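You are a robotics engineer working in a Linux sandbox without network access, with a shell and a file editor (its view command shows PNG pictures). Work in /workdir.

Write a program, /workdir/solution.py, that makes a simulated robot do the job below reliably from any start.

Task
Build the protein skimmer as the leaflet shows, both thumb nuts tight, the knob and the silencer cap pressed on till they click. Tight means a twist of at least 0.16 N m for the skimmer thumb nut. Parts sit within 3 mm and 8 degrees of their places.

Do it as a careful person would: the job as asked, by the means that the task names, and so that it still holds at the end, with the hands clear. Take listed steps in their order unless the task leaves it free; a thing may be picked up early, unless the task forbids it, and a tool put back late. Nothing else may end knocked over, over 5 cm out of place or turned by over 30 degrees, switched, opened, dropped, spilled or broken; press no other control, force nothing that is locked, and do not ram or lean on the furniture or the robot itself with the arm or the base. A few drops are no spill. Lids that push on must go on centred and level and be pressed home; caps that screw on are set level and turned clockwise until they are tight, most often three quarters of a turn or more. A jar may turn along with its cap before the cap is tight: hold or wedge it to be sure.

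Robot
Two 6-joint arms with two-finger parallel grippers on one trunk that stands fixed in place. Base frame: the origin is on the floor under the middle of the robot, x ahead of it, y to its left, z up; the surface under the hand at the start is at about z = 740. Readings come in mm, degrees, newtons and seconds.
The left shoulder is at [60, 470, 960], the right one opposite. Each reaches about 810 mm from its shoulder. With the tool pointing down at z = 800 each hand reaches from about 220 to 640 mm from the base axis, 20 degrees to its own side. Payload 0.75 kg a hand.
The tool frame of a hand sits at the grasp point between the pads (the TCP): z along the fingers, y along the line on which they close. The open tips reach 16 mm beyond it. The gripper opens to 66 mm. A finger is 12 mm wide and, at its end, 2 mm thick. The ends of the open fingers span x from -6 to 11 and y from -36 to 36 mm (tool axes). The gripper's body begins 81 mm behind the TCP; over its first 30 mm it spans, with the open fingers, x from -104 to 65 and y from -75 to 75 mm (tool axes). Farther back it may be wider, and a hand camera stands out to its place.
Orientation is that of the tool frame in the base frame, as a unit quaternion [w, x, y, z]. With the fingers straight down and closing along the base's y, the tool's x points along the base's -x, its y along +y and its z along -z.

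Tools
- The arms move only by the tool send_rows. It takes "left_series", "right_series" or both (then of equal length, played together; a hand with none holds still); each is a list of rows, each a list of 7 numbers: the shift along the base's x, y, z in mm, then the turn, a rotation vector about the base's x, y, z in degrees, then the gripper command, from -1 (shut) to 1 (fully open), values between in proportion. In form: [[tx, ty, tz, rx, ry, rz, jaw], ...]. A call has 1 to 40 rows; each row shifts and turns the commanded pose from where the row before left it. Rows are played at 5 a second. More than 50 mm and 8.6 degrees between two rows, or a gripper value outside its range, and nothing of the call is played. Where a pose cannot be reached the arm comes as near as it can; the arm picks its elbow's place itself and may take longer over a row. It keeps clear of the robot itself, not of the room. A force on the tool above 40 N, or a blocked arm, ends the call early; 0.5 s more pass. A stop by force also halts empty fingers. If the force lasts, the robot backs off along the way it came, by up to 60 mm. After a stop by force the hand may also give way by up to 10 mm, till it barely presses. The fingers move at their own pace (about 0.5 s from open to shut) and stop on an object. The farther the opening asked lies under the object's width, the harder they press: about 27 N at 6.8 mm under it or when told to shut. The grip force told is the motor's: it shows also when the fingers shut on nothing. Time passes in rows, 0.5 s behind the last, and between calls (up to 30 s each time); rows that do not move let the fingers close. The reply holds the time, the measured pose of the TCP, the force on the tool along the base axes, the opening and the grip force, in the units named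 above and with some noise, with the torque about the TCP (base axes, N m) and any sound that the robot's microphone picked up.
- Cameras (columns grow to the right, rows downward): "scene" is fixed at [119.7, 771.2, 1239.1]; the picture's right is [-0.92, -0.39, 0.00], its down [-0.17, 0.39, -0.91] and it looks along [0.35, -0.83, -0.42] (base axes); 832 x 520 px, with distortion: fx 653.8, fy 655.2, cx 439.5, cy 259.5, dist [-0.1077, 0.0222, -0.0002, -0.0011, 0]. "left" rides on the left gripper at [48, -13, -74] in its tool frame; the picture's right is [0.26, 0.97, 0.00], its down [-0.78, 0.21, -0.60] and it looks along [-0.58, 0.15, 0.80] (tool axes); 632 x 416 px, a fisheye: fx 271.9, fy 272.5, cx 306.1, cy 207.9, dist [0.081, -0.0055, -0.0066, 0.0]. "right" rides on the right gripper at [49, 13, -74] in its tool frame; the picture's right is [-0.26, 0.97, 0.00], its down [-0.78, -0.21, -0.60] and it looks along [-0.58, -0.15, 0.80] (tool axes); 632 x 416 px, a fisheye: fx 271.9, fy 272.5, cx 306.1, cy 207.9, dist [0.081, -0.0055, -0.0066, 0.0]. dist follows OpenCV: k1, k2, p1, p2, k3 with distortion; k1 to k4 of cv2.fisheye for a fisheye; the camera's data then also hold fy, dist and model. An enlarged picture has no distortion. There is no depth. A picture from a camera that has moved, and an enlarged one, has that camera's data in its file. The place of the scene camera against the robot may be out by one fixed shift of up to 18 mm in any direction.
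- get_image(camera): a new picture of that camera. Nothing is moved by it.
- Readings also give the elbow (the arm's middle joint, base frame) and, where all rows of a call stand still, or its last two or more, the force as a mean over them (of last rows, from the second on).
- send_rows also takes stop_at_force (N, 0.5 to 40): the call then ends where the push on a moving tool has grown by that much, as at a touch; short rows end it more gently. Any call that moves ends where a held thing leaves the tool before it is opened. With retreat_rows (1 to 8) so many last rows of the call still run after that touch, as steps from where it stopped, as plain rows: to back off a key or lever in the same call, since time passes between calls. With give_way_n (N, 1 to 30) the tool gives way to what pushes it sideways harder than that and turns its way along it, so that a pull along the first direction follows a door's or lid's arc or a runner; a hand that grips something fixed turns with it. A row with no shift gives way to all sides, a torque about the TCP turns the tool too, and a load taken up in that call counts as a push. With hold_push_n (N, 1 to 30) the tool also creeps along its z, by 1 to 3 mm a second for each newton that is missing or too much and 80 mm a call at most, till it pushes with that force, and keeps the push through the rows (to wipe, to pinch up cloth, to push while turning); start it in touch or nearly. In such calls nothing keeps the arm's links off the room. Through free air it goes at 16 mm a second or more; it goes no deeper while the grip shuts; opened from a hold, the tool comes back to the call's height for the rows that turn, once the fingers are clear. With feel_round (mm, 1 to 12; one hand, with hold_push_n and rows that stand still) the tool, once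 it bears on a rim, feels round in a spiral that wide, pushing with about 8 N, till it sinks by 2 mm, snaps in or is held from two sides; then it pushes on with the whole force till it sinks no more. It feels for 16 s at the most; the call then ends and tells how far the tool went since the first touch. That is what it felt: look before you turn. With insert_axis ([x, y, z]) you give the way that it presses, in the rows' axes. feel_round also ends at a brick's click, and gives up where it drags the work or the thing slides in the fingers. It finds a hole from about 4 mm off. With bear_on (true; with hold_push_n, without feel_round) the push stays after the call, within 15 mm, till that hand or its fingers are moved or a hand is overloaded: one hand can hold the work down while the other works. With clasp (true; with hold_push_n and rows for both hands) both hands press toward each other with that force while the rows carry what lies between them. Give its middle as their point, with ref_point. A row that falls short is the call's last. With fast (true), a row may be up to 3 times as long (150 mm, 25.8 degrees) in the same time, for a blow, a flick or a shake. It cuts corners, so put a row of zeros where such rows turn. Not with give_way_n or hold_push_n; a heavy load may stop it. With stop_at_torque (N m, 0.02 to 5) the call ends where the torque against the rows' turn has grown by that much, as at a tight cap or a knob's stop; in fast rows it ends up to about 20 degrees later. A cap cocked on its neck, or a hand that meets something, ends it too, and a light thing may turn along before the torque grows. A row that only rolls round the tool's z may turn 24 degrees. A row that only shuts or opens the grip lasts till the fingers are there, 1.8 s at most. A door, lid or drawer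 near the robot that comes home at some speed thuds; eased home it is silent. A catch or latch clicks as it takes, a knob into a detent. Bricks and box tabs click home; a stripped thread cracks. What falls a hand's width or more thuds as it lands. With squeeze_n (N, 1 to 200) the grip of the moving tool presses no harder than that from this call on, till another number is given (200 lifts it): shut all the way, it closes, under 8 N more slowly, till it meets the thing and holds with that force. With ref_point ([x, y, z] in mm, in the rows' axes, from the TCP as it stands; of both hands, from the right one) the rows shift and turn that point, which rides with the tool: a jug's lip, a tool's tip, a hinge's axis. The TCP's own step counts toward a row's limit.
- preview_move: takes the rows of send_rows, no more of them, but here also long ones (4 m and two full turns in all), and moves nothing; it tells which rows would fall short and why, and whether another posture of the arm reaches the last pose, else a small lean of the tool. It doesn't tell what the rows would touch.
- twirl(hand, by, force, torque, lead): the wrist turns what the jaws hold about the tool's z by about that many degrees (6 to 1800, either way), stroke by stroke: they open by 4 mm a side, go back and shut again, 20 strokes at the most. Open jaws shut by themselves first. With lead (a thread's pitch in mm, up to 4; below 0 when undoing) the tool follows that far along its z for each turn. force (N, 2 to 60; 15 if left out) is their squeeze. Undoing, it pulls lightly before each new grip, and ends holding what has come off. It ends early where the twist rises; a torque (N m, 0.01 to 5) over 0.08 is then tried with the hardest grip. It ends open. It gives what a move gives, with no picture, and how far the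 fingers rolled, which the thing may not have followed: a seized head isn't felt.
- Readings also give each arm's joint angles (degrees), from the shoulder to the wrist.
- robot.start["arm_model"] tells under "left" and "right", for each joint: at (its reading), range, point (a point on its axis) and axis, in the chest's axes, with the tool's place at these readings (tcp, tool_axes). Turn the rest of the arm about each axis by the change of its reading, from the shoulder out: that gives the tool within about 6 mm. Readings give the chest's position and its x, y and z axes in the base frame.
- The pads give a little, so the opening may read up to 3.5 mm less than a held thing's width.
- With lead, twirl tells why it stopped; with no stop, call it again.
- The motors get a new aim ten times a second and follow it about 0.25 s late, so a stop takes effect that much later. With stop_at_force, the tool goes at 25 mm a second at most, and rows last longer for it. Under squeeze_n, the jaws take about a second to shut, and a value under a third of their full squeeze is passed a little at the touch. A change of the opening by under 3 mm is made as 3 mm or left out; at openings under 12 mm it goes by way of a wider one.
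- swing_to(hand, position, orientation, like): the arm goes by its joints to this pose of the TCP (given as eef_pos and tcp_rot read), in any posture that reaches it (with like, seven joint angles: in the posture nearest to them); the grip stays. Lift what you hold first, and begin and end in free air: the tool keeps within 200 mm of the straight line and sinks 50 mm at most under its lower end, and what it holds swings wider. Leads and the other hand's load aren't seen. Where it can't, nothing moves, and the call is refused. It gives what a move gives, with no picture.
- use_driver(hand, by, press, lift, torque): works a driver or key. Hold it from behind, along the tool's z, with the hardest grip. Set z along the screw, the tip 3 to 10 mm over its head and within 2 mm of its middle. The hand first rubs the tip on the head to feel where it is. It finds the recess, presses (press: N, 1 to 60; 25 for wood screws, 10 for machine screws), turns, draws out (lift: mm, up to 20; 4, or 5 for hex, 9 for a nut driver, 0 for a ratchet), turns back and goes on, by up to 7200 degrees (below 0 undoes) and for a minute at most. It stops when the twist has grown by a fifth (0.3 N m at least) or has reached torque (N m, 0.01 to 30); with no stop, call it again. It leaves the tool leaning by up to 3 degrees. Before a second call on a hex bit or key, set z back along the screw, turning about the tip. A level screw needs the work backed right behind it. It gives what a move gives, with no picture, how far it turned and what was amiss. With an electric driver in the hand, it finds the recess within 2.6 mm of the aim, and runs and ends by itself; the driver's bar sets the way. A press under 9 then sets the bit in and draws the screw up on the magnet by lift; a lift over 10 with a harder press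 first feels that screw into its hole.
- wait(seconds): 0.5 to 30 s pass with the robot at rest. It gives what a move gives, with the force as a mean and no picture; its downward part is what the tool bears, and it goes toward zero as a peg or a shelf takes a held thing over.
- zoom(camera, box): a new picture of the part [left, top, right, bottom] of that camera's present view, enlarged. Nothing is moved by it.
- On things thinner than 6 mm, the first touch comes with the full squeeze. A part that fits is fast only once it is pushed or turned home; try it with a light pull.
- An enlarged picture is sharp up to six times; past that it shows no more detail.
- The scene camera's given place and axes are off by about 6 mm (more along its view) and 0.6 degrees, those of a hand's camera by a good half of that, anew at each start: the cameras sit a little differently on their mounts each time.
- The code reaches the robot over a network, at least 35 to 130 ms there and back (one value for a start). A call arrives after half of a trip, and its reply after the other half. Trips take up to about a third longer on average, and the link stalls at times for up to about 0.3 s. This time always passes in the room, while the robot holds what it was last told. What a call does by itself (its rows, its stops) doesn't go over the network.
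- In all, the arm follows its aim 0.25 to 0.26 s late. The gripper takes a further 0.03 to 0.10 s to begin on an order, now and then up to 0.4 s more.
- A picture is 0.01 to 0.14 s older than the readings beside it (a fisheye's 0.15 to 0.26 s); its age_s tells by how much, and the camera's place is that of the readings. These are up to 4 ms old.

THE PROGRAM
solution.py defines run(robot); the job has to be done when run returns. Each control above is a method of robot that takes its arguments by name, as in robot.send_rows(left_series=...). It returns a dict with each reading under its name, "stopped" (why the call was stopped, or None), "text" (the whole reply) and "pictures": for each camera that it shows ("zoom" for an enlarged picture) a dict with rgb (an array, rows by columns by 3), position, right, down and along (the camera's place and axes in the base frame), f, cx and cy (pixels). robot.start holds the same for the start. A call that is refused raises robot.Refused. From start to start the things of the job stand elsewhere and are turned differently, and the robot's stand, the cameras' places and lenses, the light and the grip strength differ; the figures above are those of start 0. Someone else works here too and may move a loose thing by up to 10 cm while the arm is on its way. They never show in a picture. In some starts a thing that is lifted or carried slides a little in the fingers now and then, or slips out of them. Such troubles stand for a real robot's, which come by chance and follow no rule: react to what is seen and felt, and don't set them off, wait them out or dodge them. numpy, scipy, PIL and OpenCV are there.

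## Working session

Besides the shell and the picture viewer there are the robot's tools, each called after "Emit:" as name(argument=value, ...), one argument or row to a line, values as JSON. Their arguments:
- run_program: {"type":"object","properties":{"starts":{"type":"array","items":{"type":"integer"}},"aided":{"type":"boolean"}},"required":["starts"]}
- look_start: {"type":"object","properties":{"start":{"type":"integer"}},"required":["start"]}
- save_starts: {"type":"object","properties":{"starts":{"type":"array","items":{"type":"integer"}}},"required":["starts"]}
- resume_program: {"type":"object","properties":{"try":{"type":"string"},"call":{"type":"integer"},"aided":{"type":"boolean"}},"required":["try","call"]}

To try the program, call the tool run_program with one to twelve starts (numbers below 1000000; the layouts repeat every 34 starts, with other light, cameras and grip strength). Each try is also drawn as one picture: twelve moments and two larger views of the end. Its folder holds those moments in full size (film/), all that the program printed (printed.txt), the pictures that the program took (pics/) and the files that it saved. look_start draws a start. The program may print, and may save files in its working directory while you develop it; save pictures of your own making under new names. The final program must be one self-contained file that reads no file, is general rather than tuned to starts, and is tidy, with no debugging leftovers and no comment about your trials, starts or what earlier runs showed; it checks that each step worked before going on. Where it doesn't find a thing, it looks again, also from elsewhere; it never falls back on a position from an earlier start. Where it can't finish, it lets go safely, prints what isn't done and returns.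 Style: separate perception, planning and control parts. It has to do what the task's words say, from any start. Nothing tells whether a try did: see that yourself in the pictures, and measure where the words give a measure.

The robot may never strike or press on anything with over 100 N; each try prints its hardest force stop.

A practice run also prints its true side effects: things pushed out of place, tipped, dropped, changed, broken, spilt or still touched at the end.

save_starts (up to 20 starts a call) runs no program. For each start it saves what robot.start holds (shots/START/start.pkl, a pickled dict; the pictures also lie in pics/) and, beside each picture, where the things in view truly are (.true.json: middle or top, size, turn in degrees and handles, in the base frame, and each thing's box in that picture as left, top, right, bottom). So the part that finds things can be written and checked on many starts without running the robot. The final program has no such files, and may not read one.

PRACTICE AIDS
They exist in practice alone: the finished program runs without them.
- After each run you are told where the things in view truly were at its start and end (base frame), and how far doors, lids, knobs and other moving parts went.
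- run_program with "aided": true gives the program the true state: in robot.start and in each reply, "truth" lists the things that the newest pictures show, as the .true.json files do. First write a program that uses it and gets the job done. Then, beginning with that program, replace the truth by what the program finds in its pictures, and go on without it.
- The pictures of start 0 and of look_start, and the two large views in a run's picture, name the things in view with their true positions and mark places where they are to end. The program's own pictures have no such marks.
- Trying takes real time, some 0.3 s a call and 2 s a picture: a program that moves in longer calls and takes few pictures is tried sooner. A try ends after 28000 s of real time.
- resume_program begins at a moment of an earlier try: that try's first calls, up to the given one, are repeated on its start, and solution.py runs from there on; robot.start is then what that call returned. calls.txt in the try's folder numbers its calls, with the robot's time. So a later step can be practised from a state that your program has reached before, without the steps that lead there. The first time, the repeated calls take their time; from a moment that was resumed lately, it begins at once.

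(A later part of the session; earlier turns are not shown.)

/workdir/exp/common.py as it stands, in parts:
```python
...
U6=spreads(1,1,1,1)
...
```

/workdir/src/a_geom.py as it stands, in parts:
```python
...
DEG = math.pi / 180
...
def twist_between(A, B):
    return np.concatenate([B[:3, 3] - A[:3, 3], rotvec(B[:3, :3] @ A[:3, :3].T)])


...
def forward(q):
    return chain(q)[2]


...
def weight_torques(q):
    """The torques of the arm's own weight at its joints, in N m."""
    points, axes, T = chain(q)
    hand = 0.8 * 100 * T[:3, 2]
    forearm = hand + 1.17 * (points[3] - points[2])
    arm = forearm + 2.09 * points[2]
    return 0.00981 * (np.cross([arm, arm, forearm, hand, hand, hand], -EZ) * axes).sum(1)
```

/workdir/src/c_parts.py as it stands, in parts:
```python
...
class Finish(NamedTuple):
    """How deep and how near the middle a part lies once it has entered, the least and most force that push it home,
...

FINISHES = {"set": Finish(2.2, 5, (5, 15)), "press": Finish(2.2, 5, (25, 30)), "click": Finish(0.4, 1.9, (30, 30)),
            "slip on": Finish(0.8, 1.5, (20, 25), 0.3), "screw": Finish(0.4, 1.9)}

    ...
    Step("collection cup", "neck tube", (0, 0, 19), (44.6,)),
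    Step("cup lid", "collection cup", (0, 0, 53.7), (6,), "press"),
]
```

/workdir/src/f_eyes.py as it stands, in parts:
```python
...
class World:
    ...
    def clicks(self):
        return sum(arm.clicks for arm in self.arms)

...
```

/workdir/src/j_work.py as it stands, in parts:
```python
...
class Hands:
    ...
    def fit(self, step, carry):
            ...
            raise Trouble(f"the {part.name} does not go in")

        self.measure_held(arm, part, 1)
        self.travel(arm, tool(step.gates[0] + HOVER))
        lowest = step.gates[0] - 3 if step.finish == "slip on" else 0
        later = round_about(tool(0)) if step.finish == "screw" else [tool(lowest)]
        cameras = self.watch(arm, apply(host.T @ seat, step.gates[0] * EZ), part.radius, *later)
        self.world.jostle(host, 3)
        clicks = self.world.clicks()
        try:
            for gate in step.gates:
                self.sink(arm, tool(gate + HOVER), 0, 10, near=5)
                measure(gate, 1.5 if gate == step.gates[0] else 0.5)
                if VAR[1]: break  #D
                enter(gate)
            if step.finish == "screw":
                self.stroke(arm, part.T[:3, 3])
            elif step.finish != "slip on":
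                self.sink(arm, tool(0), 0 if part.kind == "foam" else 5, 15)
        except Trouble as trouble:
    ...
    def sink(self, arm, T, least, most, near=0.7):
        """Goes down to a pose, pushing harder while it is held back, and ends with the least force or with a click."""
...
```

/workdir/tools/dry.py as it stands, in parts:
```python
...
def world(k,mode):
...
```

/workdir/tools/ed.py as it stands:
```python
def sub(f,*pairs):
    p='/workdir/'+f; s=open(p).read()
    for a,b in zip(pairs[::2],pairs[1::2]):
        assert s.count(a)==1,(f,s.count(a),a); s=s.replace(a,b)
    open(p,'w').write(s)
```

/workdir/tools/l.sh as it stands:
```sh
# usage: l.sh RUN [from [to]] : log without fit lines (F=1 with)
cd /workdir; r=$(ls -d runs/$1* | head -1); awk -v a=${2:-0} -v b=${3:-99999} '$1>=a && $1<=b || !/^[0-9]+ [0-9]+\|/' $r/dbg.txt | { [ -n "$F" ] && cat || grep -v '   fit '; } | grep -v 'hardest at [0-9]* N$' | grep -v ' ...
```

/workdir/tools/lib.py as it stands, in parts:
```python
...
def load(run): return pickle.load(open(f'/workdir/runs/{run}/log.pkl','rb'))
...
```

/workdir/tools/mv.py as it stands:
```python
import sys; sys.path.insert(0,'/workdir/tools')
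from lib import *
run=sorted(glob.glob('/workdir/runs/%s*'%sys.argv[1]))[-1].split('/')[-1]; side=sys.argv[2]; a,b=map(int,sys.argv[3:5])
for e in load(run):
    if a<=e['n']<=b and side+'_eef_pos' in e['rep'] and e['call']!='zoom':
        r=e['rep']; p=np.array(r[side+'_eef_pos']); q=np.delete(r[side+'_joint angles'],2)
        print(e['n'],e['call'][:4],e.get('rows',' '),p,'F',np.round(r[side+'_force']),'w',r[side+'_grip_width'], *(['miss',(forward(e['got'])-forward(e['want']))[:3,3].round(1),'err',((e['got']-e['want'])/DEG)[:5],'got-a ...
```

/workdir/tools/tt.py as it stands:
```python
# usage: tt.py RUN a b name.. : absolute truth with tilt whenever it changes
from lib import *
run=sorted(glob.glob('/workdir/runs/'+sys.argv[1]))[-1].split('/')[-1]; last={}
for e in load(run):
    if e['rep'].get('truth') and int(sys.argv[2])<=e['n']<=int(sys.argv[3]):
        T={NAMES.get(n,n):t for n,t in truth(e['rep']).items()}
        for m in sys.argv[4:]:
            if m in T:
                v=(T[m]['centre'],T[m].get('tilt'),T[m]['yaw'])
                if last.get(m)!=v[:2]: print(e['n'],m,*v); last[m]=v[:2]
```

```bash
cd /workdir && A="0 1 2 3 4 5 6 7 8 9 10 11 12 13 14 15 16 17 18 19"; (nohup python3 tools/dry.py s1 $A s3 $A > /tmp/d1.txt 2>&1 &) ; (nohup python3 tools/dry.py s2 $A > /tmp/d2.txt 2>&1 &); sleep 3; a=$(grep -m1 'CHECKPOINT 15' runs/035_start36/dbg.txt | cut -d' ' -f1); W=420 sh tools/l.sh 035_start36 $a | cut -c1-420; python3 tools/tt.py 035_start36 $a 9999 "cup lid" "collection cup" "neck tube" "small seal" | tr -d ',' | sed 's/\.0//g' | tail -32 | tr '\n' ';'
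```

```text
1049 1487| PUSHED small seal [-0.26 0.77 -0.01] tilt 0.2 True to -0.1
1049 1487| CHECKPOINT 15 collection cup
1049 1487| pick collection cup right lean 20 cost 0.7
1058 1499| at [ 0.35 0.6 0.86 0.24 0.16 -0.36]
1059 1500| width 56.8
1068 1515| measured [-1.14 -2.02 59.27] tilt 0.5 F [ -5.8 -11.5 -4.6]
1069 1517| aligned [0. 0.] [-0.95 -0.14 46.05]
1070 1518| landed [-0.49 0.12 43.14] [ 6.8 14.7 2.5]
1071 1520| pushed 1 [-0.84 -0.56 40.19] [ 6.8 13.4 2.3]
1074 1521| measured [-0.48 -0.71 39.85] tilt 0.4 F [ 7.4 13. 2.5]
1075 1523| sink 0.0 [ 0.67 0.08 34.31] [ 7.8 14.9 2.6]
1076 1524| sink 0.0 [ 0.64 -0.06 24. ] [ 8.5 13.2 2.4]
1077 1526| sink 0.0 [-0.08 -0.42 15.22] [ 7.2 12.6 2.4]
1078 1527| sink 0.0 [-0.45 -0.33 3.16] [0.8 1.3 3.6]
1079 1528| sink 0.0 [-0.45 0.07 1.97] [3.5 5.3 2.8]
1080 1530| sink 5.0 [-1.01 -0.72 0.94] [1.3 1.7 2.3]
1086 1534| FITTED collection cup [-0.97 -0.85 0.81] tilt 0.2 True
1086 1534| CHECKPOINT 16 cup lid
1086 1534| pick cup lid right lean 20 cost 0.8
1094 1549| at [-0.6 0.19 -0.07 -0.01 0.24 -0.22]
1095 1550| width 16.5
1103 1560| measured [ 0.57 -0.45 21.03] tilt 0.1 F [ 6.4 13.6 3.1]
1104 1563| aligned [0. 0.] [ 0.85 -0.14 9.99]
1105 1565| landed [0.7 0.23 5.18] [ 7.3 11.8 1.8]
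1106 1566| pushed 1 [ 0.7 -0.43 3.15] [ 7.8 13.8 3.5]
1109 1567| measured [ 0.9 -0.38 3.01] tilt 0.3 F [ 7.7 12.9 2.7]
1110 1569| sink 0.0 [ 0.04 -0.73 3. ] [ 6.2 12.1 4. ]
1111 1571| sink 5.0 [ 0.22 -0.51 2.69] [-3.9 -7.3 7. ]
1112 1572| sink 10.0 [0.3 0.04 2.79] [ 0. -1.9 10.4]
1113 1573| sink 15.0 [-1.8 -3.33 3.02] [ 3.5 6.1 14.4]
1119 1578| FITTED cup lid [ 0.19 -0.98 2.7 ] tilt 0.9 False
1119 1578| push cup lid left lean 0
1132 1599| sink 0.0 [-0.63 -0.07 2.85] [ 6.9 -10.5 3.5]
1133 1600| sink 5.0 [ 0.7 -0.35 2.86] [-1.2 -0.2 8.7]
1134 1601| sink 10.0 [-0.46 0.16 2.71] [ 5.2 -7.8 7.9]
1135 1602| sink 15.0 [ 0.46 -0.24 2.49] [ 1.3 -2.6 20.6]
1136 1604| sink 20.0 [-0.26 0.47 2.49] [ 1.5 -1.4 13.8]
1137 1605| sink 25.0 [0.02 0.15 1.84] [-1.5 2.8 24.7]
1142 1608| PUSHED cup lid [ 1.02 -0.34 2.26] tilt 2.1 True to 2.6
1142 1608| push cup lid left lean 0
1152 1619| sink 0.0 [0.62 0.6 2.63] [ 12. -16.9 5.5]
1153 1620| sink 5.0 [ 0.81 -1.21 2.11] [-2.7 5. 6.3]
1154 1622| sink 10.0 [0.22 1.1 2.33] [0.7 0.3 4. ]
1155 1623| sink 15.0 [0.58 0.16 1.98] [-5.4 10.8 11.6]
1156 1624| sink 20.0 [0.18 0.84 1.89] [ 2.5 -2.9 20.3]
1157 1625| sink 25.0 [0.59 0.27 1.52] [ 1.5 0.1 25.6]
1162 1628| PUSHED cup lid [ 1. -0.4 2.18] tilt 2.3 True to 2.6
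1162 1628| push cup lid left lean 0
1173 1640| sink 0.0 [0.27 0.04 2.48] [ 7. -10.7 3.8]
1174 1641| sink 0.0 [ 0.52 -0.46 2.31] [-4.2 5.4 1.4]
1175 1642| sink 5.0 [-0.77 1.39 2.65] [ 3.5 -5.9 4.4]
1176 1644| sink 10.0 [0.53 0.02 1.85] [-6.9 10.7 7.7]
1177 1645| sink 15.0 [ 0.39 -0.04 1.71] [ 2. -2.5 20.6]
1178 1646| sink 20.0 [ 0.41 -0.2 1.66] [-6.8 11.8 15.7]
1179 1647| sink 25.0 [0.21 0.4 1.79] [ 6.9 -10.4 24.2]
1184 1650| PUSHED cup lid [ 0.98 -0.39 2.2 ] tilt 2.5 True to 3.6
1184 1650| push cup lid left lean 0
1197 1664| sink 0.0 [0.05 0.06 2.4 ] [ 10.1 -16.7 6.3]
1198 1665| sink 5.0 [ 0.43 -0.39 1.99] [-2.1 4.3 6.5]
1199 1666| sink 10.0 [-0.13 0.41 2.18] [ 7. -12. 11.6]
1200 1667| sink 15.0 [ 0.25 -0.32 1.71] [-6.5 10.2 11.6]
1201 1668| sink 20.0 [-0.06 0.22 1.87] [ 7. -9.6 18.9]
1202 1670| sink 25.0 [ 0.23 -0.22 1.5 ] [-8.5 13.2 19.3]
1207 1673| PUSHED cup lid [ 0.91 -0.39 2.14] tilt 2.7 True to 4.4
1207 1673| CHECKPOINT end
1217 1692| INSPECT large seal 0.5/0.2/0 pump 0.8/0.3/1 bubble plate 0.7/0.4/1 body tube 0.6/0.3/0 cone plate 0.9/0.8/0 first nut 0.4/0.8/0 second nut 0.2/0.8/1 air pipe 0.3/0.7/0 outlet pipe 0.2/-0.1/0 silencer 0.7/-0.1/0 knob 2.0/0.9/1 foam 0.8/0.2/0 silencer cap 0.2/0.2/0 neck tube 1.2/0.5/2 small seal 0.8/-0.0/0 collection cup 0.4/0.5/2 cup lid 1.0/2.2/2
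1223 1702| ALL DONE The skimmer is built.
1153 small seal [345 22 920] 1 -40;1154 cup lid [346 21 992] 2 23;1154 collection cup [346 21 952] 0 147;1154 neck tube [346 21 935] 0 85;1154 small seal [345 22 920] 0 -40;1158 cup lid [346 20 992] 2 22;1159 cup lid [346 21 992] 2 22;1174 cup lid [346 20 992] 2 22;1175 cup lid [345 22 992] 3 22;1175 collection cup [345 22 952] 1 147;1175 neck tube [345 21 935] 1 85;1175 small seal [345 22 920] 1 -40;1176 cup lid [346 21 992] 2 22;1176 collection cup [346 21 952] 0 147;1176 neck tube [345 21 935] 0 85;1176 small seal [345 22 920] 0 -40;1179 cup lid [345 21 992] 3 22;1179 collection cup [345 21 952] 0 147;1180 cup lid [346 21 992] 2 22;1195 cup lid [345 20 992] 2 22;1195 collection cup [345 21 952] 1 147;1196 cup lid [346 21 992] 2 22;1196 collection cup [345 21 952] 0 147;1198 collection cup [346 21 952] 0 147;1199 cup lid [345 21 992] 3 22;1199 collection cup [345 22 952] 0 147;1200 cup lid [346 21 992] 2 22;1200 collection cup [345 21 952] 0 147;1201 cup lid [345 21 992] 3 22;1201 collection cup [345 22 952] 0 147;1202 collection cup [345 21 952] 0 147;1203 collection cup [345 22 952] 0 147;
```

```bash
cd /workdir; cat > tools/pushes.py <<'E'
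import glob,re,sys
for name in sys.argv[2:]:
  print('==',name)
  for f in sorted(glob.glob('/workdir/runs/%s*/dbg.txt'%sys.argv[1])):
    cur=None
    for l in open(f):
        t=l.split('|',1)[-1].strip()
        if t.startswith('push '+name): cur={}
        elif cur is not None and t.startswith('sink'):
            v=re.findall(r'-?\d+\.?\d*(?:e-?\d+)?',t); cur[int(float(v[0]))]=float(v[3]); F=float(v[6])
        elif cur is not None and t.startswith('in push'): cur['stop']=0
        elif cur is not None and t.startswith('PUSHED'):
            print(f.split('/')[-2].replace('_start','s'),' '.join('%s:%.1f'%kv for kv in cur.items()),'F%.0f'%F,re.sub(' +',' ',t[8+len(name):])); cur=None
E
python3 tools/pushes.py '03[15]' 'cup lid' 'air pipe' 'outlet pipe' | cut -c1-120
```

```text
== cup lid
031s13 0:-0.6 5:-0.3 10:-0.8 15:-0.8 20:-0.9 25:-0.8 F17 [-0.22 0.23 -0.65] tilt 0.0 True to -0.7
031s15 0:0.8 5:0.8 10:0.7 15:0.6 20:0.5 25:0.3 F31 [-0.09 0.27 -0.64] tilt 0.1 True to -2.3
031s16 0:1.3 5:-1.3 10:-1.3 15:-1.4 20:-1.5 25:-1.4 F20 [-0. -0.3 -0.61] tilt 0.2 True to -1.2
031s3 0:-1.3 5:-1.4 10:-1.6 15:-1.5 20:-1.8 25:-1.9 F30 [ 0.19 -0.03 -0.55] tilt 0.0 True to -1.1
031s4 0:2.7 5:-0.0 10:-0.0 15:-0.8 20:-0.7 25:-0.8 F22 [ 0.66 -0.26 -0.51] tilt 0.3 True to -0.6
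031s5 0:3.8 5:3.6 10:3.5 15:3.1 20:2.3 25:0.1 F19 [-0. -0.33 -0.52] tilt 0.5 True to 0.4
031s7 0:3.1 5:2.7 10:2.9 15:2.6 20:-0.0 25:-0.6 F28 [-0.09 0.24 -0.63] tilt 0.3 True to 1.1
031s9 0:1.1 5:0.9 10:0.4 15:-1.3 20:-1.1 25:-1.4 F20 [ 0.05 0.02 -0.58] tilt 0.2 True to -1.1
035s12 0:1.9 5:1.7 10:1.6 15:0.3 20:-0.3 25:0.0 F15 [ 0.06 -0.13 -0.4 ] tilt 0.3 True to 0.7
035s36 0:2.9 5:2.9 10:2.7 15:2.5 20:2.5 25:1.8 F25 [ 1.02 -0.34 2.26] tilt 2.1 True to 2.6
035s36 0:2.6 5:2.1 10:2.3 15:2.0 20:1.9 25:1.5 F26 [ 1. -0.4 2.18] tilt 2.3 True to 2.6
035s36 0:2.3 5:2.6 10:1.9 15:1.7 20:1.7 25:1.8 F24 [ 0.98 -0.39 2.2 ] tilt 2.5 True to 3.6
035s36 0:2.4 5:2.0 10:2.2 15:1.7 20:1.9 25:1.5 F19 [ 0.91 -0.39 2.14] tilt 2.7 True to 4.4
035s38 0:1.4 5:-0.6 10:-0.5 15:-0.6 20:-0.5 25:-0.8 F25 [-0.21 -0.03 -0.49] tilt 0.2 True to -0.5
035s48 0:1.6 5:-0.3 10:-0.2 15:-0.4 20:-0.1 25:-0.4 F19 [-0.18 -0.12 -0.48] tilt 0.1 True to -0.2
035s51 0:-0.2 5:-0.3 10:-0.3 15:-0.3 20:-0.3 25:-0.3 F31 [ 0.07 0.15 -0.46] tilt 0.2 True to -0.3
== air pipe
031s11 0:0.1 5:0.3 10:-0.1 15:-0.0 20:0.1 25:0.5 F22 [ 2.15 -0.8 0.34] tilt 0.6 True to 0.1
031s13 0:-0.4 5:-0.5 10:-0.5 15:-0.5 20:-0.9 25:-0.9 F27 [ 0.15 0.11 -0.13] tilt 0.9 True to -0.6
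031s14 0:7.8 5:7.8 10:7.8 15:6.9 20:6.7 25:1.6 F27 [-0.18 0.02 1.16] tilt 0.2 False to 5.7
031s14 0:0.8 5:1.1 10:1.6 15:1.4 20:1.6 25:1.5 F20 [-0.22 0.06 0.43] tilt 0.4 True to 1.3
031s15 0:0.6 5:-0.7 10:-0.5 15:-1.7 20:-1.9 25:-1.7 F19 [ 0.06 -0.28 -0.16] tilt 0.1 True to -1.4
031s16 0:10.1 5:10.3 10:10.2 15:-0.0 20:-0.0 25:-0.2 F23 [-0.06 0.07 0.04] tilt 0.8 True to -0.0
031s2 0:6.4 5:6.6 10:6.4 15:5.5 20:5.6 25:0.4 F22 [-0.09 0.13 0.72] tilt 0.2 True to 1.7
031s3 0:0.2 5:-0.1 10:-0.3 15:-0.6 20:-1.1 25:-0.9 F19 [ 0.1 -0.01 -0.1 ] tilt 0.4 True to -0.6
031s4 0:1.2 5:1.2 10:1.3 15:1.3 20:1.4 25:1.1 F24 [ 0.15 -0.74 0.34] tilt 0.5 True to 1.4
031s5 0:6.9 5:6.8 10:6.9 15:6.8 20:0.2 25:0.2 F28 [-0.11 -0.07 0.24] tilt 0.3 True to 0.3
031s7 0:7.2 5:7.2 10:7.2 15:2.2 20:0.5 25:0.2 F26 [-0. 0.04 0.45] tilt 0.4 True to 0.7
031s9 0:4.3 5:4.1 10:4.0 15:3.9 20:3.7 25:-1.4 F23 [ 0.32 -0.12 -0.09] tilt 0.2 True to -0.8
035s12 0:10.3 5:10.1 10:10.2 15:1.2 20:0.2 25:0.2 F22 [-2.67 0.92 0.42] tilt 0.8 True to 2.1
035s34 0:7.0 5:7.0 10:6.7 15:6.7 20:2.8 25:0.6 F21 [ 1.1 -0.83 1.36] tilt 0.9 False to 4.8
035s34 0:1.0 5:1.0 10:0.6 15:0.8 20:0.5 25:0.6 F18 [ 1.27 -0.91 0.64] tilt 0.9 True to 0.8
035s35 0:0.6 5:0.7 10:0.5 15:-0.2 20:-0.1 25:-0.3 F24 [-0.26 0.41 0.06] tilt 0.1 True to -0.1
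035s36 0:2.2 5:1.2 10:1.4 15:-0.1 20:0.1 25:-0.4 F26 [0.06 0.04 0.67] tilt 0.2 True to 0.5
035s38 0:0.5 5:0.3 10:0.2 15:0.3 20:0.1 25:0.0 F26 [ 0.24 -0.04 0.44] tilt 0.7 True to 0.9
035s48 0:-0.2 5:-0.1 10:-0.3 15:-0.7 20:-0.9 25:-0.6 F24 [ 0.07 -0.09 -0.03] tilt 0.8 True to -1.0
035s51 0:2.5 5:2.4 10:2.1 15:1.9 20:0.6 25:0.6 F28 [-0.98 1.42 0.3 ] tilt 0.8 True to 0.5
035s53 0:0.9 5:1.1 10:0.7 15:0.6 20:0.3 25:0.5 F18 [ 0.27 -0.24 0.4 ] tilt 0.8 True to 0.6
== outlet pipe
031s11 0:0.5 5:0.4 10:0.4 15:0.3 20:0.2 25:0.4 F28 [-0.1 0.12 0.05] tilt 0.3 True to -0.0
031s13 0:3.3 5:3.4 10:3.4 15:3.3 20:-0.2 25:-0.2 F20 [ 0.09 0.04 -0. ] tilt 0.5 True to -0.4
031s14 0:1.2 5:1.1 10:1.2 15:-1.1 20:-1.0 25:-1.0 F23 [ 0.99 -0.61 -0.1 ] tilt 0.5 True to -1.0
031s15 0:0.1 5:-1.5 10:-1.6 15:-1.6 20:-1.8 25:-1.7 F23 [ 0.12 -0.36 -0.61] tilt 0.3 True to -1.3
031s16 0:-0.4 5:-0.6 10:-0.6 15:-0.8 20:-0.9 25:-0.9 F23 [ 0.16 -0.15 -0.12] tilt 0.2 True to -0.9
031s2 0:0.8 5:0.4 10:0.5 15:0.2 20:0.2 25:0.2 F26 [ 0.19 -0.71 0.37] tilt 0.2 True to 0.5
031s3 0:1.6 5:1.3 10:-0.3 15:-0.9 20:-0.9 25:-0.9 F21 [ 0.16 -0.42 -0.1 ] tilt 0.3 True to -0.5
031s4 0:-0.0 5:0.0 10:-0.1 15:-0.2 20:-0.4 25:-0.2 F20 [-0.14 0.02 0.21] tilt 0.2 True to -0.2
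031s5 0:11.1 5:11.1 10:7.7 15:6.8 20:0.9 25:1.0 F22 [ 0.87 -0.03 0.51] tilt 0.3 True to 0.9
031s7 0:3.0 5:-0.8 10:-1.0 15:-1.1 20:-0.9 25:-1.4 F27 [ 1.31 -0.32 0.08] tilt 0.3 True to -0.6
031s9 0:5.0 5:5.1 10:5.0 15:4.9 20:-1.2 25:-1.1 F17 [ 0.43 -0.49 -0.3 ] tilt 0.4 True to -0.9
035s12 0:2.1 5:2.1 10:1.8 15:1.1 20:0.4 25:0.4 F22 [-0.09 -0.05 -0.04] tilt 0.6 True to 0.7
035s34 0:0.3 5:0.3 10:0.3 15:0.4 20:0.5 25:0.3 F23 [-0.05 -0.21 0.25] tilt 0.6 True to 0.7
035s35 0:5.3 5:5.3 10:5.2 15:2.8 20:0.7 25:0.8 F28 [-0.21 0.23 0.03] tilt 0.2 True to 0.9
035s36 0:2.4 5:0.5 10:0.3 15:0.5 20:0.2 25:0.3 F28 [-0.39 -0.62 -0.39] tilt 0.6 True to 0.8
035s38 0:1.5 5:0.9 10:0.9 15:0.6 20:0.6 25:0.6 F28 [ 0.35 -0.14 0.41] tilt 0.5 True to 0.7
035s48 0:6.9 5:6.8 10:6.6 15:6.4 20:0.7 25:0.5 F24 [ 1.11 -0.59 0.2 ] tilt 0.2 True to 0.7
035s51 0:1.8 5:0.9 10:0.5 15:0.6 20:0.5 25:0.6 F25 [ 0.34 -0.46 0.45] tilt 0.2 True to 0.4
035s53 0:0.5 5:0.5 10:0.5 15:0.4 20:0.6 25:0.6 F19 [ 0.83 -0.53 0.26] tilt 0.1 True to 0.5
```

```bash
cd /workdir && python3 - <<'E'
import sys; sys.path.insert(0,'/workdir/tools')
from ed import sub
sub('src/c_parts.py','Finish(2.2, 5, (25, 30)), "click": Finish(0.4, 1.9, (30, 30))','Finish(2.2, 5, (30, 35)), "click": Finish(0.4, 1.9, (30, 35))',
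'Finish(0.8, 1.5, (20, 25), 0.3)','Finish(0.8, 1.5, (20, 30), 0.3)','(0, 0, 53.7), (6,), "press"','(0, 0, 53.2), (6.5,), "press"')
sub('src/j_work.py','''        clicks = self.world.clicks()
        try:
            self.sink(arm, aim, *FINISHES[step.finish].forces)
''','''        clicks, (least, most) = self.world.clicks(), FINISHES[step.finish].forces
        try:
            self.sink(arm, aim, min(least + 5 * part.pushes, most), most)
''')
E
grep -h INSPECT runs/03[15]*/dbg.txt | sed 's/.*neck tube/neck/' ; grep -n 'TROUBLE\|TEXT' runs/035_start38/dbg.txt | cut -c1-230 | head -20; cat /tmp/d1.txt /tmp/d2.txt | grep -c ok;  cat /tmp/d1.txt /tmp/d2.txt | grep -v ' ok ' | cut -c1-250
```

```text
neck 0.6/0.5/1 small seal 1.0/-0.4/0 collection cup 0.3/0.6/1 cup lid 0.4/-0.5/0
neck 0.7/0.3/1 small seal 1.1/-0.1/0 collection cup 1.2/0.6/1 cup lid 0.2/-0.3/0
neck 0.4/0.5/1 small seal 0.6/-0.2/1 collection cup 0.6/0.4/0 cup lid 0.4/-0.4/0
neck 0.9/0.6/0 small seal 0.8/0.5/1 collection cup 1.2/0.4/1 cup lid 0.3/-0.4/0
neck 1.3/0.7/1 small seal 1.1/-0.3/1 collection cup 2.0/0.2/1 cup lid 0.4/-0.3/0
neck 1.2/0.6/1 small seal 1.1/0.4/2 collection cup 0.7/0.5/2 cup lid 0.4/-0.4/0
neck 0.5/0.3/0 small seal 0.9/-0.4/2 collection cup 0.6/0.8/0 cup lid 0.3/-0.4/0
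neck 1.2/0.6/1 small seal 0.3/-0.4/0 collection cup 0.7/0.3/1 cup lid 0.1/-0.3/0
neck 0.7/0.2/1 small seal 0.7/-0.2/1 collection cup 0.8/0.7/1 cup lid 0.4/-0.3/0
neck 1.2/0.5/2 small seal 0.8/-0.0/0 collection cup 0.4/0.5/2 cup lid 1.0/2.2/2
neck 0.2/-0.2/1 small seal 1.0/0.1/1 collection cup 0.4/1.1/0 cup lid 0.3/-0.4/0
neck 0.6/-0.2/1 small seal 0.4/-2.1/10 collection cup 0.4/1.2/1 cup lid 0.1/-0.3/0
neck 2.2/-0.6/5 small seal 0.6/-0.2/0 collection cup 0.9/1.6/5 cup lid 0.2/-0.3/0
82:92 138|    TEXT send_rows stopped in row 1 (right hand): the held thing left the tool; the commanded pose is now the measured one
98:137 195|    TEXT send_rows stopped in row 4 (left hand): the force on the tool passed its limit at 40 N (the readings are from after the stop); the commanded pose is now the measured one
99:138 196| TROUBLE stopped in row 4 (left hand): the force on the tool passed its limit at 40 N (the readings are from after the stop); the commanded pose is now the measured one
122:191 273| TROUBLE the large seal is not between the fingers
132:219 327| TROUBLE the right hand met something
344:528 731| TROUBLE the right hand met something
353:555 778| TROUBLE the right hand met something
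362:582 825| TROUBLE the right hand met something
421:707 1081|    TEXT send_rows stopped in row 28 (right hand): the torque grew by the amount asked; the commanded pose is now the measured one
518:843 1363|    TEXT send_rows stopped in row 19 (left hand): the torque grew by the amount asked; the commanded pose is now the measured one
755:1089 1660|    TEXT send_rows heard: snap
768:1102 1678|    TEXT send_rows stopped in row 1 (right hand): the held thing left the tool; the commanded pose is now the measured one
858:1181 1766|    TEXT send_rows heard: snap
20
7 s2 FAIL recover 26s place [335.   0.] -90 TROUBLE no hand can carry the pump
```

```bash
cd /workdir && sh tools/l.sh 035_start38 100 300 | grep -v ' sink' | cut -c1-120; sh tools/l.sh 035_start38 490 640 | grep -v ' sink' | cut -c1-120
```

```text
106 154| pick neck tube right lean 0 cost 0.0
112 162| at [-0.4 0.4 0.5 -0.09 0.17 -0.08]
113 163| width 26.6
125 177| pick base left lean 46 cost 4.1
134 191| at [ 0.3 -0.04 0.58 0.03 0.05 -0.06]
135 192| width 50.1
137 195| TEXT send_rows stopped in row 4 (left hand): the force on the tool passed its limit at 40 N (the readings are f
138 196| TROUBLE stopped in row 4 (left hand): the force on the tool passed its limit at 40 N (the readings are from aft
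150 215| CHECKPOINT 0 large seal
150 215| pick large seal left lean 0 cost 2.0
155 226| at [ 0.54 0.4 0.23 0.17 -0.07 0.11]
156 227| width 2.8
157 228| BAD large seal
165 240| measured [-1.88 -0.86 22.7 ] tilt 0.5 F [-0.4 0.2 3.2]
175 249| FITTED large seal [-1.13 -1.44 6.96] tilt 9.3 False
175 249| straighten large seal left
189 267| at [ 0.74 0.08 0.05 -0.07 -0.19 -0.03]
190 272| width 5.0
191 273| TROUBLE the large seal is not between the fingers
209 304| at seat large seal 0.85 [2.06 5.52 9.78]
209 304| push large seal right lean 0
219 327| TROUBLE the right hand met something
237 358| at seat large seal 0.86 [ 2.17 6.55 10.14]
237 358| straighten large seal left
245 385| at [ 0.7 0.35 -0.13 0.05 0.05 -0.24]
246 386| width 2.2
248 389| levelled [ 0.97 -0.48 10.13] [ 2.2 -1.7 6.4]
254 392| FITTED large seal [-1.51 -1.16 8.64] tilt 3.7 False
254 392| push large seal right lean 0
280 426| PUSHED large seal [-1.42 -0.46 8.8 ] tilt 2.1 False to 9.0
280 426| push large seal right lean 0
492 676| at [-0.03 0.13 0.23 -0.25 -0.12 -0.1 ]
493 677| width 23.8
502 690| measured [-1.5 -1.21 20.69] tilt 0.9 F [ 6.6 8.3 -0.2]
505 694| aligned [0. 0.] [-0.06 0.1 10.1 ]
506 695| landed [-0.08 -0.13 6.49] [ 1.4 -0.5 6.7]
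510 696| measured [ 0.16 -0.04 6.38] tilt 0.2 F [1. 0. 5.9]
517 706| FITTED first nut [ 0.04 -0.18 6.28] tilt 0.2 False
517 706| screw first nut right
528 731| TROUBLE the right hand met something
545 757| at seat first nut 0.67 [0.33 6.24 0.73]
545 757| screw first nut right
555 778| TROUBLE the right hand met something
572 804| at seat first nut 0.64 [0.3 6.08 0.19]
572 804| screw first nut right
582 825| TROUBLE the right hand met something
599 851| at seat first nut 0.70 [0.23 5.24 2.65]
599 851| screw first nut right
617 878| at [-0.55 1.12 0.13 0.29 -0.2 -0.01]
618 880| width 23.0
625 892| nut [-66.16 -10.31 140.32] [320.57 2.96] 88.1 [0.07 0.09]
631 907| width 23.8
638 925| nut [-66.19 -10.3 139.51] [320.35 2.81] 88.1 [0.07 0.09 0.15]
```

```bash
cd /workdir && python3 tools/mv.py 035_start38 right 517 530 | cut -c1-150; python3 tools/mv.py 035_start38 right 606 618 | cut -c1-150;  python3 tools/mv.py 035_start38 right 210 220 | cut -c1-150; n=$(grep 'met something' runs/035_start48/dbg.txt | cut -d' ' -f1); python3 tools/mv.py 035_start48 right $((n-9)) $n | cut -c1-150; python3 tools/mv.py 035_start38 left 134 149 | cut -c1-150; python3 tools/tt.py 035_start38 130 150 base
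```

```text
518 send 12 [324.5 -66.  936.9] F [ 2.  1. -3.] w 36.7 q [ 56.7  25.5  77.7   0.3  74.6 159.7]
519 send   [323.7 -62.7 931.5] F [3. 4. 3.] w 36.7 q [  56.9   27.4   75.7    0.5   76.3 -136.9]
520 send 44 [323.2 -63.6 930. ] F [ 6.  9. -0.] w 36.7 miss [ 0.2  0.2 -5.8] err [ 0.29  0.05  1.05 -0.75 -1.49] got-aim [ 1.24  1.75 -1.72]
521 send 12 [322.9 -63.7 930. ] F [5. 9. 0.] w 36.7 q [  56.9   27.3   76.1    0.5   76.1 -151.6]
522 send 4 [322.7 -62.4 925.9] F [ -6. -10.  -2.] w 36.7 miss [-0.1 -0.5 -4.1] err [ 0.33  0.11  0.61 -0.88 -0.71] got-aim [ 0.62  1.68 -1.03]
523 send 7 [321.  -61.1 936.4] F [ 4.  7. -0.] w 44.8 miss [-2.   2.7 -0.3] err [ 0.61 -0.5   0.9  -0.6  -1.48] got-aim [ 1.16  1.73 -1.67]
524 wait   [321.  -61.2 936.4] F [ 4.  6. -2.] w 44.8 q [  57.2   26.7   75.8    0.6   76.3 -151.5]
526 send 3 [320.4 -62.7 915.3] F [-1.  0.  3.] w 36.7 miss [-2.7  1.1 -4.5] err [ 0.61 -0.23  1.27 -0.68 -1.58] got-aim [ 0.24  1.35 -1.56]
527 send 1 [320.5 -63.  915.4] F [-6. -8. -1.] w 36.7 miss [-2.6  0.8 -4.4] err [ 0.45 -0.1   1.03 -0.35 -1.22] got-aim [ 0.38  2.07 -1.44]
528 send 2 [322.  -62.6 912.3] F [6. 7. 2.] w 36.7 miss [ 1.4  0.3 -3.1] err [ 0.06 -0.01  0.63 -0.45 -1.21] got-aim [ 1.27  1.19 -1.31]
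529 send 2 [321.9 -62.7 912.3] F [5. 6. 1.] w 36.7 q [  57.1   27.9   78.6    0.4   72.5 -151.7]
530 send 2 [321.8 -62.7 912.2] F [4. 6. 2.] w 36.7 q [  57.1   27.9   78.6    0.4   72.5 -151.7]
607 send 3 [322.  -62.6 915. ] F [ -5. -10.  -1.] w 36.7 miss [-0.4  0.3 -4.1] err [ 0.34 -0.17  1.1  -0.7  -1.49] got-aim [ 0.27  2.11 -1.61]
608 send 1 [322.1 -62.1 915. ] F [-3. -4.  0.] w 36.7 miss [-0.3  0.8 -4.2] err [ 0.34 -0.11  1.01 -0.63 -1.52] got-aim [ 0.33  2.02 -1.64]
609 send 1 [321.4 -62.4 915.8] F [-6. -9. -1.] w 36.7 miss [-1.1  0.5 -3.3] err [ 0.34 -0.09  0.8  -0.49 -1.05] got-aim [ 0.33  2.27 -1.63]
610 send 2 [320.2 -62.  903.3] F [1. 1. 3.] w 36.7 miss [-2.2  0.8 -1.9] err [ 0.32 -0.24  0.79 -0.11 -0.92] got-aim [ 0.16  1.58 -1.68]
611 send 1 [320.3 -61.7 902.9] F [-6. -8. -1.] w 36.7 miss [-2.2  1.1 -2.3] err [ 0.27 -0.09  0.61  0.04 -0.79] got-aim [ 0.31  2.37 -1.79]
612 send 1 [321.5 -62.1 904.1] F [-6. -8. -0.] w 36.7 miss [-1.   0.7 -1. ] err [ 0.2   0.02  0.16 -0.15 -0.26] got-aim [ 0.41  2.1  -1.53]
613 send 1 [321.6 -62.3 905.4] F [ 1.  2. -4.] w 36.7 miss [-0.8  0.5  0.3] err [ 0.21 -0.1   0.11 -0.23 -0.13] got-aim [ 1.8   2.04 -1.41]
614 send 1 [322.3 -60.4 905.6] F [2. 2. 3.] w 36.7 miss [-0.2  2.4  0.5] err [ 0.19 -0.13  0.12 -0.07 -0.68] got-aim [ 0.25  2.02 -1.94]
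615 send 1 [322.1 -60.8 905.4] F [-1. -2.  2.] w 36.7 miss [-0.4  2.   0.3] err [ 0.18 -0.12  0.14 -0.04 -0.59] got-aim [ 0.23  2.02 -2.04]
616 send 1 [321.8 -61.3 905.4] F [-1. -0.  1.] w 36.7 miss [-0.7  1.5  0.3] err [ 0.18 -0.13  0.16 -0.04 -0.46] got-aim [ 0.2   2.03 -2.05]
617 send 1 [321.9 -61.7 905.3] F [-1. -0.  1.] w 36.7 miss [-0.5  1.1  0.1] err [ 0.13 -0.12  0.18 -0.02 -0.4 ] got-aim [ 0.18  2.05 -2.07]
618 send   [322.6 -62.6 905.2] F [-4. -4. -0.] w 23.0 q [  57.4   29.7   77.    -0.6   74.2 -151.1]
210 send 13 [ 242.3 -376.9 1023.6] F [4. 2. 2.] w 65.5 q [ 25.6 -28.6 124.1   1.5  85.4   6.2]
211 send 19 [329.2   4.1 795.2] F [0. 2. 4.] w 51.5 miss [-2.5 -0.4 -5.9] err [ 0.12  0.76 -0.28  0.26  0.29] got-aim [ 1.28 -0.25  0.41]
212 send 10 [328.9   3.9 794.4] F [0. 1. 3.] w 51.5 q [59.9 50.3 61.5  1.4 69.   9.5]
213 send 2 [329.4   3.8 778.7] F [-2. -1.  4.] w 51.5 miss [-2.4 -0.7 -5.4] err [ 0.09  0.89 -0.64  0.25  0.75] got-aim [ 1.41 -0.61  0.87]
214 wait   [329.7   3.6 778.3] F [-1. -1.  3.] w 51.5 q [59.9 52.  61.5  1.4 67.5  9.3]
218 send 1 [330.8   3.9 776.7] F [ 4.  7. -5.] w 51.5 miss [-3.  -0.7 -5.4] err [ 0.2   0.68 -0.23  0.08  0.36] got-aim [ 3.13 -0.21  0.48]
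219 send 2 [330.    4.4 777.5] F [ -6. -11.   2.] w 51.5 miss [-0.7  0.6  0.8] err [ 0.03  0.05 -0.25  0.2   0.32] got-aim [1.54 0.25 0.32]
220 send 2 [330.1   4.5 777.7] F [ -7. -12.   2.] w 51.5 q [59.8 52.2 61.2  1.4 67.4  9.4]
1114 send 13 [ 249.8 -154.8 1043.9] F [-0. -3. -0.] w 65.8 q [ 54.9 -19.6 120.9  11.   42.9 -13.3]
1115 send 15 [ 341.2   -7.  1009.7] F [ -9. -14.  -6.] w 31.7 miss [ 2.8 -1.9  3. ] err [-0.35 -0.08 -0.45 -0.02  0.31] got-aim [0.42 0.57 0.19]
1116 send 14 [ 341.    -6.6 1009.8] F [ -8. -13.  -5.] w 31.7 q [ 58.5  44.   31.5   0.9 104.5 -90.2]
1117 send 4 [341.1  -6.2 998.2] F [ 9. 14.  4.] w 31.7 miss [ 2.8 -1.   8.4] err [-0.3   0.14 -1.89 -0.01  1.24] got-aim [ 2.49 -1.82  1.36]
1118 wait   [341.   -6.2 998.3] F [ 8. 12.  3.] w 31.7 q [ 58.5  42.6  36.4   0.9 100.8 -90.2]
1121 send 1 [340.1  -5.3 994.9] F [ 9. 14.  4.] w 31.7 miss [ 1.7 -0.7  7.5] err [-0.19  0.06 -1.56 -0.    1.11] got-aim [ 2.41 -1.49  1.23]
1122 send 2 [340.   -5.9 997.3] F [-4. -7. -4.] w 31.7 miss [-0.1 -0.7  2.4] err [-0.02 -0.01 -0.43 -0.02  0.49] got-aim [1.4  0.12 0.49]
134 send 1 [590.3  44.9 777. ] F [-9. 10.  7.] w 61.9 miss [ 0.3 -0.   0.6] err [ 0.03 -0.01 -0.11 -0.18  0.05] got-aim [0.51 0.01 0.31]
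135 send   [590.6  45.  777. ] F [-5.  6.  7.] w 50.1 q [ 48.3  65.5  48.4 -54.9  44.2  79.7]
136 send 4 [593.4  45.  803.2] F [ 13. -17. -13.] w 50.1 miss [ 2.6 -0.5  1.1] err [-0.    0.36 -0.44  1.25 -0.11] got-aim [ 3.59 -0.    0.14]
137 send   [590.1  52.6 811.4] F [ 2. -3. -1.] w 50.1 q [ 48.3  62.1  48.  -51.4  49.4  70.1]
138 swin   [592.9  52.6 814.5] F [ 2. -2. -6.] w 50.1 q [ 48.3  62.1  48.  -53.   49.2  70.2]
139 send 2 [595.8  53.4 817.9] F [ 0.  0. -6.] w 50.1 miss [2.9 0.8 3.4] err [ 0.02 -0.01  0.01  1.68 -0.06] got-aim [2.19 0.95 0.24]
140 send 3 [598.1  55.7 836. ] F [  1.  -2. -11.] w 50.1 miss [ 2.2  1.8 -1.9] err [ 0.02  0.4   0.13  1.79 -0.1 ] got-aim [3.65 1.15 0.09]
141 send 2 [598.2  55.5 836.5] F [  2.  -1. -10.] w 50.1 q [ 48.3  60.4  48.2 -55.2  50.4  67.8]
142 send 2 [598.2  55.3 837.3] F [  2.  -2. -11.] w 50.1 q [ 48.3  60.4  48.2 -55.2  50.4  67.8]
143 send 18 [314.1 -15.5 808.6] F [-1.  2. -1.] w 50.1 miss [ 1.6 -2.4  5.5] err [-0.15 -0.29  0.19  1.8   0.16] got-aim [ 0.64  0.69 -0.2 ]
144 send 4 [314.  -16.1 785.1] F [-3. 12.  0.] w 50.1 miss [ 1.9 -2.5  3.3] err [-0.12 -0.01  0.18  2.12  0.04] got-aim [ 0.93  1.34 -0.37]
145 send 5 [314.3 -17.3 781.2] F [-2.  7.  0.] w 50.1 miss [ 2.3 -3.6  4.5] err [-0.11 -0.03 -0.06  2.05  0.11] got-aim [ 0.91  1.09 -0.3 ]
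146 send 2 [314.2 -17.3 781. ] F [ 1. -3. -4.] w 50.1 miss [-0.1  0.  -0.2] err [ 0.01  0.   -0.01 -0.11 -0.04] got-aim [ 1.36  0.4  -0.15]
147 send   [314.4 -17.5 781.3] F [ 0. -3. -2.] w 61.9 q [ 77.9  48.6  84.4 -67.2  52.9 118.1]
148 send 19 [316.9 -13.5 935.3] F [-0.  1. -6.] w 61.9 miss [ 0.1 -0.1  1.4] err [ 0.04 -0.37  0.39  0.2  -0.49] got-aim [ 1.74  1.39 -0.63]
149 wait   [316.9 -13.6 935.8] F [-0.  1. -4.] w 61.9 q [ 77.8  31.7  82.4 -57.1  62.5  99.4]
130 base [593.0, 61.0, 812.0] 0 92.0
135 base [593.0, 60.0, 812.0] 0 92.0
136 base [596.0, 59.0, 838.0] 1 91.0
137 base [593.0, 63.0, 846.0] 5 90.0
138 base [595.0, 63.0, 848.0] 6 90.0
139 base [597.0, 63.0, 852.0] 7 89.0
140 base [599.0, 64.0, 869.0] 9 88.0
141 base [599.0, 64.0, 870.0] 9 88.0
143 base [318.0, 2.0, 842.0] 2 88.0
144 base [318.0, 2.0, 819.0] 2 88.0
145 base [319.0, 1.0, 815.0] 2 88.0
147 base [321.0, 1.0, 812.0] 0 89.0
```

```bash
cd /workdir && cat > /tmp/t.py <<'E'
import sys; sys.path.insert(0,'/workdir/tools')
from lib import *
L=load('035_start38')
for e in L:
    if e.get('side')=='right' and 480<=e['n']<=720 and (e['rows']>4): print(e['n'],e['rows'],(e['got']/DEG).round(),((e['got']-e['aim'])/DEG).round(1))
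E
python3 /tmp/t.py | tr -s ' '
```

```text
481 17 [ 43. 60. 44. 1. 77. -74.] [ 0.5 1.3 -0.1 -0.6 0.2 0.6]
497 22 [56. 29. 76. 2. 75. 59.] [-0.4 2.1 0.8 0.6 -0.5 -0.5]
511 13 [ 57. 28. 80. 0. 71. 160.] [-0.1 0.3 2. -0. -2.1 -0.1]
520 44 [ 57. 27. 76. 0. 76. -152.] [ 0.3 1.2 1.8 -0.6 -1.7 1.3]
523 7 [ 57. 27. 76. 1. 76. -152.] [ 0.8 1.2 1.7 -0.7 -1.7 1.3]
537 15 [ 26. 21. 93. 38. 76. -107.] [ 0.8 1.7 0.8 -0.9 -0.8 0. ]
541 18 [ 26. -29. 124. 2. 85. 6.] [ 0.1 0.7 1.1 0.7 -0.6 -0.5]
547 27 [ 57. 27. 76. 1. 76. -152.] [ 0.1 0.2 2.3 -0.6 -1.6 1. ]
550 6 [ 57. 27. 76. 1. 76. -151.] [ 0.8 1.2 2. -0.7 -1.5 1.4]
564 15 [ 26. 21. 93. 38. 76. -107.] [ 0.9 1.7 0.7 -1.1 -0.7 0.1]
568 18 [ 26. -29. 124. 2. 85. 6.] [ 0.1 0.8 0.9 0.6 -0.5 -0.2]
574 27 [ 57. 27. 77. 1. 76. -152.] [-0. 0.1 2.5 -0.5 -1.6 0.9]
577 7 [ 57. 27. 76. 1. 76. -152.] [ 0.7 1.4 2.3 -0.6 -1.7 1.2]
591 15 [ 26. 21. 93. 38. 76. -107.] [ 0.8 1.5 0.8 -0.9 -0.9 -0.1]
595 18 [ 26. -29. 124. 2. 85. 6.] [ 0.1 0.8 0.9 0.5 -0.5 -0.3]
601 27 [ 57. 27. 76. 1. 76. -152.] [ 0. 0.3 2.3 -0.6 -1.7 1.1]
604 7 [ 57. 27. 76. 1. 76. -152.] [ 0.7 1.3 1.9 -0.5 -1.7 1.1]
619 39 [ 57. 28. 79. -0. 72. 158.] [ 0. 0. 1.9 0.3 -1.7 0. ]
627 43 [ 57. 29. 79. 1. 72. -152.] [ 0.3 1.3 1. -0.5 -1.2 1. ]
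632 39 [ 56. 28. 80. 2. 71. 158.] [-0.2 1.2 1.8 0.3 -2.3 -0.4]
640 43 [ 57. 29. 79. 1. 71. -152.] [ 0.3 1.3 1.4 -0.5 -1.6 1.1]
649 39 [ 56. 28. 80. 1. 71. 158.] [-0.1 1.2 1.7 -0.1 -2.3 0.1]
657 43 [ 57. 29. 79. 1. 71. -151.] [ 0.2 1.4 1.4 -0.6 -1.5 1.6]
661 39 [ 56. 28. 81. 1. 70. 158.] [-0.1 1.2 1.6 0. -2.1 -0.1]
669 43 [ 57. 29. 80. 1. 71. -152.] [ 0.3 1.4 1.4 -0.5 -1.4 1.2]
678 39 [ 56. 28. 80. 1. 71. 158.] [-0. 1.3 1.3 0.1 -2. -0. ]
686 43 [ 57. 29. 80. 1. 71. -152.] [ 0.3 1.4 1.6 -0.7 -1.6 1.5]
692 39 [ 56. 28. 81. 2. 70. 158.] [-0. 1.2 1.7 0. -2.4 0.2]
700 43 [ 57. 29. 80. 1. 70. -151.] [ 0.3 1.5 1.6 -0.7 -1.7 1.6]
715 31 [ 57. 28. 81. 1. 71. -153.] [-0.1 1.2 0.6 -0.1 0. 0.2]
```

```bash
cd /workdir && cat > /tmp/t.py <<'E'
import sys; sys.path.insert(0,'/workdir/tools')
from lib import *
L=load('035_start38')
for e in L:
    if 478<=e['n']<=516 and e['call']=='send_rows' and 'right_series' in e['kw']:
        odd=[l for l in e['rep']['text'].split('\n') if not l.startswith(('time','left_','right_','chest','truth','Picture','picture'))]
        s=''
        if 'got' in e:
            q=e['got']; sag=np.radians([0, 0.17, 0.16, 1.0, 0.5, 0]) * weight_torques(q)
            s=(twist_between(forward(e['aim']),forward(q-sag))/U6).round(1)
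        print(e['n'],len(e['kw']['right_series']),s,odd)
E
python3 /tmp/t.py | tr -s ' ' | cut -c1-220
```

```text
481 17 [ 0.2 4.3 6.4 0.1 -1. 0. ] ["right joints allow a turn about the tool's z of: [240.0, -100.0]", 'stops so far: 1, the hardest at 40 N']
484 2 [-4.1 3.6 3.2 -0.7 -0.2 -0. ] ["right joints allow a turn about the tool's z of: [250.0, -100.0]", 'stops so far: 1, the hardest at 40 N']
485 1 [ -6.8 1.1 -15.6 -1.7 0.9 -0. ] ["right joints allow a turn about the tool's z of: [250.0, -100.0]", 'stops so far: 1, the hardest at 40 N']
486 1 [ -4.4 2. -11. -0.9 0.3 0.1] ["right joints allow a turn about the tool's z of: [250.0, -100.0]", 'stops so far: 1, the hardest at 40 N']
487 1 [-3.1 3.3 3. -0.3 -0.5 0. ] ["right joints allow a turn about the tool's z of: [250.0, -100.0]", 'stops so far: 1, the hardest at 40 N']
488 2 [-0.9 5.3 7.3 0.1 -1. -0. ] ["right joints allow a turn about the tool's z of: [250.0, -100.0]", 'stops so far: 1, the hardest at 40 N']
489 1 [ -6.5 0.3 -13.4 -1.5 0.8 -0.1] ["right joints allow a turn about the tool's z of: [250.0, -100.0]", 'stops so far: 1, the hardest at 40 N']
490 1 [-5. 1.8 -9.5 -1. 0.2 0. ] ["right joints allow a turn about the tool's z of: [250.0, -100.0]", 'stops so far: 1, the hardest at 40 N']
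491 1 [-3. 3.4 3.1 -0.3 -0.5 -0. ] ["right joints allow a turn about the tool's z of: [250.0, -100.0]", 'stops so far: 1, the hardest at 40 N']
492 1 [ -3.8 2.1 -10.6 -1.1 0.2 -0.1] ["right joints allow a turn about the tool's z of: [250.0, -100.0]", 'stops so far: 1, the hardest at 40 N']
493 1 ["right joints allow a turn about the tool's z of: [250.0, -100.0]", 'stops so far: 1, the hardest at 40 N']
494 4 [ -4.4 -1.5 -15.8 -1.3 0.9 -0.1] ["right joints allow a turn about the tool's z of: [250.0, -100.0]", 'stops so far: 1, the hardest at 40 N']
497 22 [ 1.3 -0.4 -8.3 -0.1 0.8 -0.1] ["right joints allow a turn about the tool's z of: [110.0, -230.0]", 'stops so far: 1, the hardest at 40 N']
503 2 [-0.3 -0.6 1.5 1. 0.3 -0.2] ["right joints allow a turn about the tool's z of: [110.0, -230.0]", 'stops so far: 1, the hardest at 40 N']
504 1 [-0.1 0.4 2. 1.2 0.2 -0.2] ["right joints allow a turn about the tool's z of: [110.0, -230.0]", 'stops so far: 1, the hardest at 40 N']
505 1 [ -0.4 -1.3 -11.5 -0.3 1.1 -0.2] ["right joints allow a turn about the tool's z of: [110.0, -230.0]", 'stops so far: 1, the hardest at 40 N']
506 2 [ 2. 2.4 6.8 1.6 -0.3 -0.4] ["right joints allow a turn about the tool's z of: [110.0, -230.0]", 'stops so far: 1, the hardest at 40 N']
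511 13 [ 0.9 0.3 0.6 1.3 -0.9 0.1] ["right joints allow a turn about the tool's z of: [10.0, -330.0]", 'stops so far: 1, the hardest at 40 N']
512 1 ["right joints allow a turn about the tool's z of: [10.0, -330.0]", 'stops so far: 1, the hardest at 40 N']
513 4 [ -2.5 -1.2 -12.2 -0.1 0.4 -0.5] ["right joints allow a turn about the tool's z of: [10.0, -330.0]", 'stops so far: 1, the hardest at 40 N']
```

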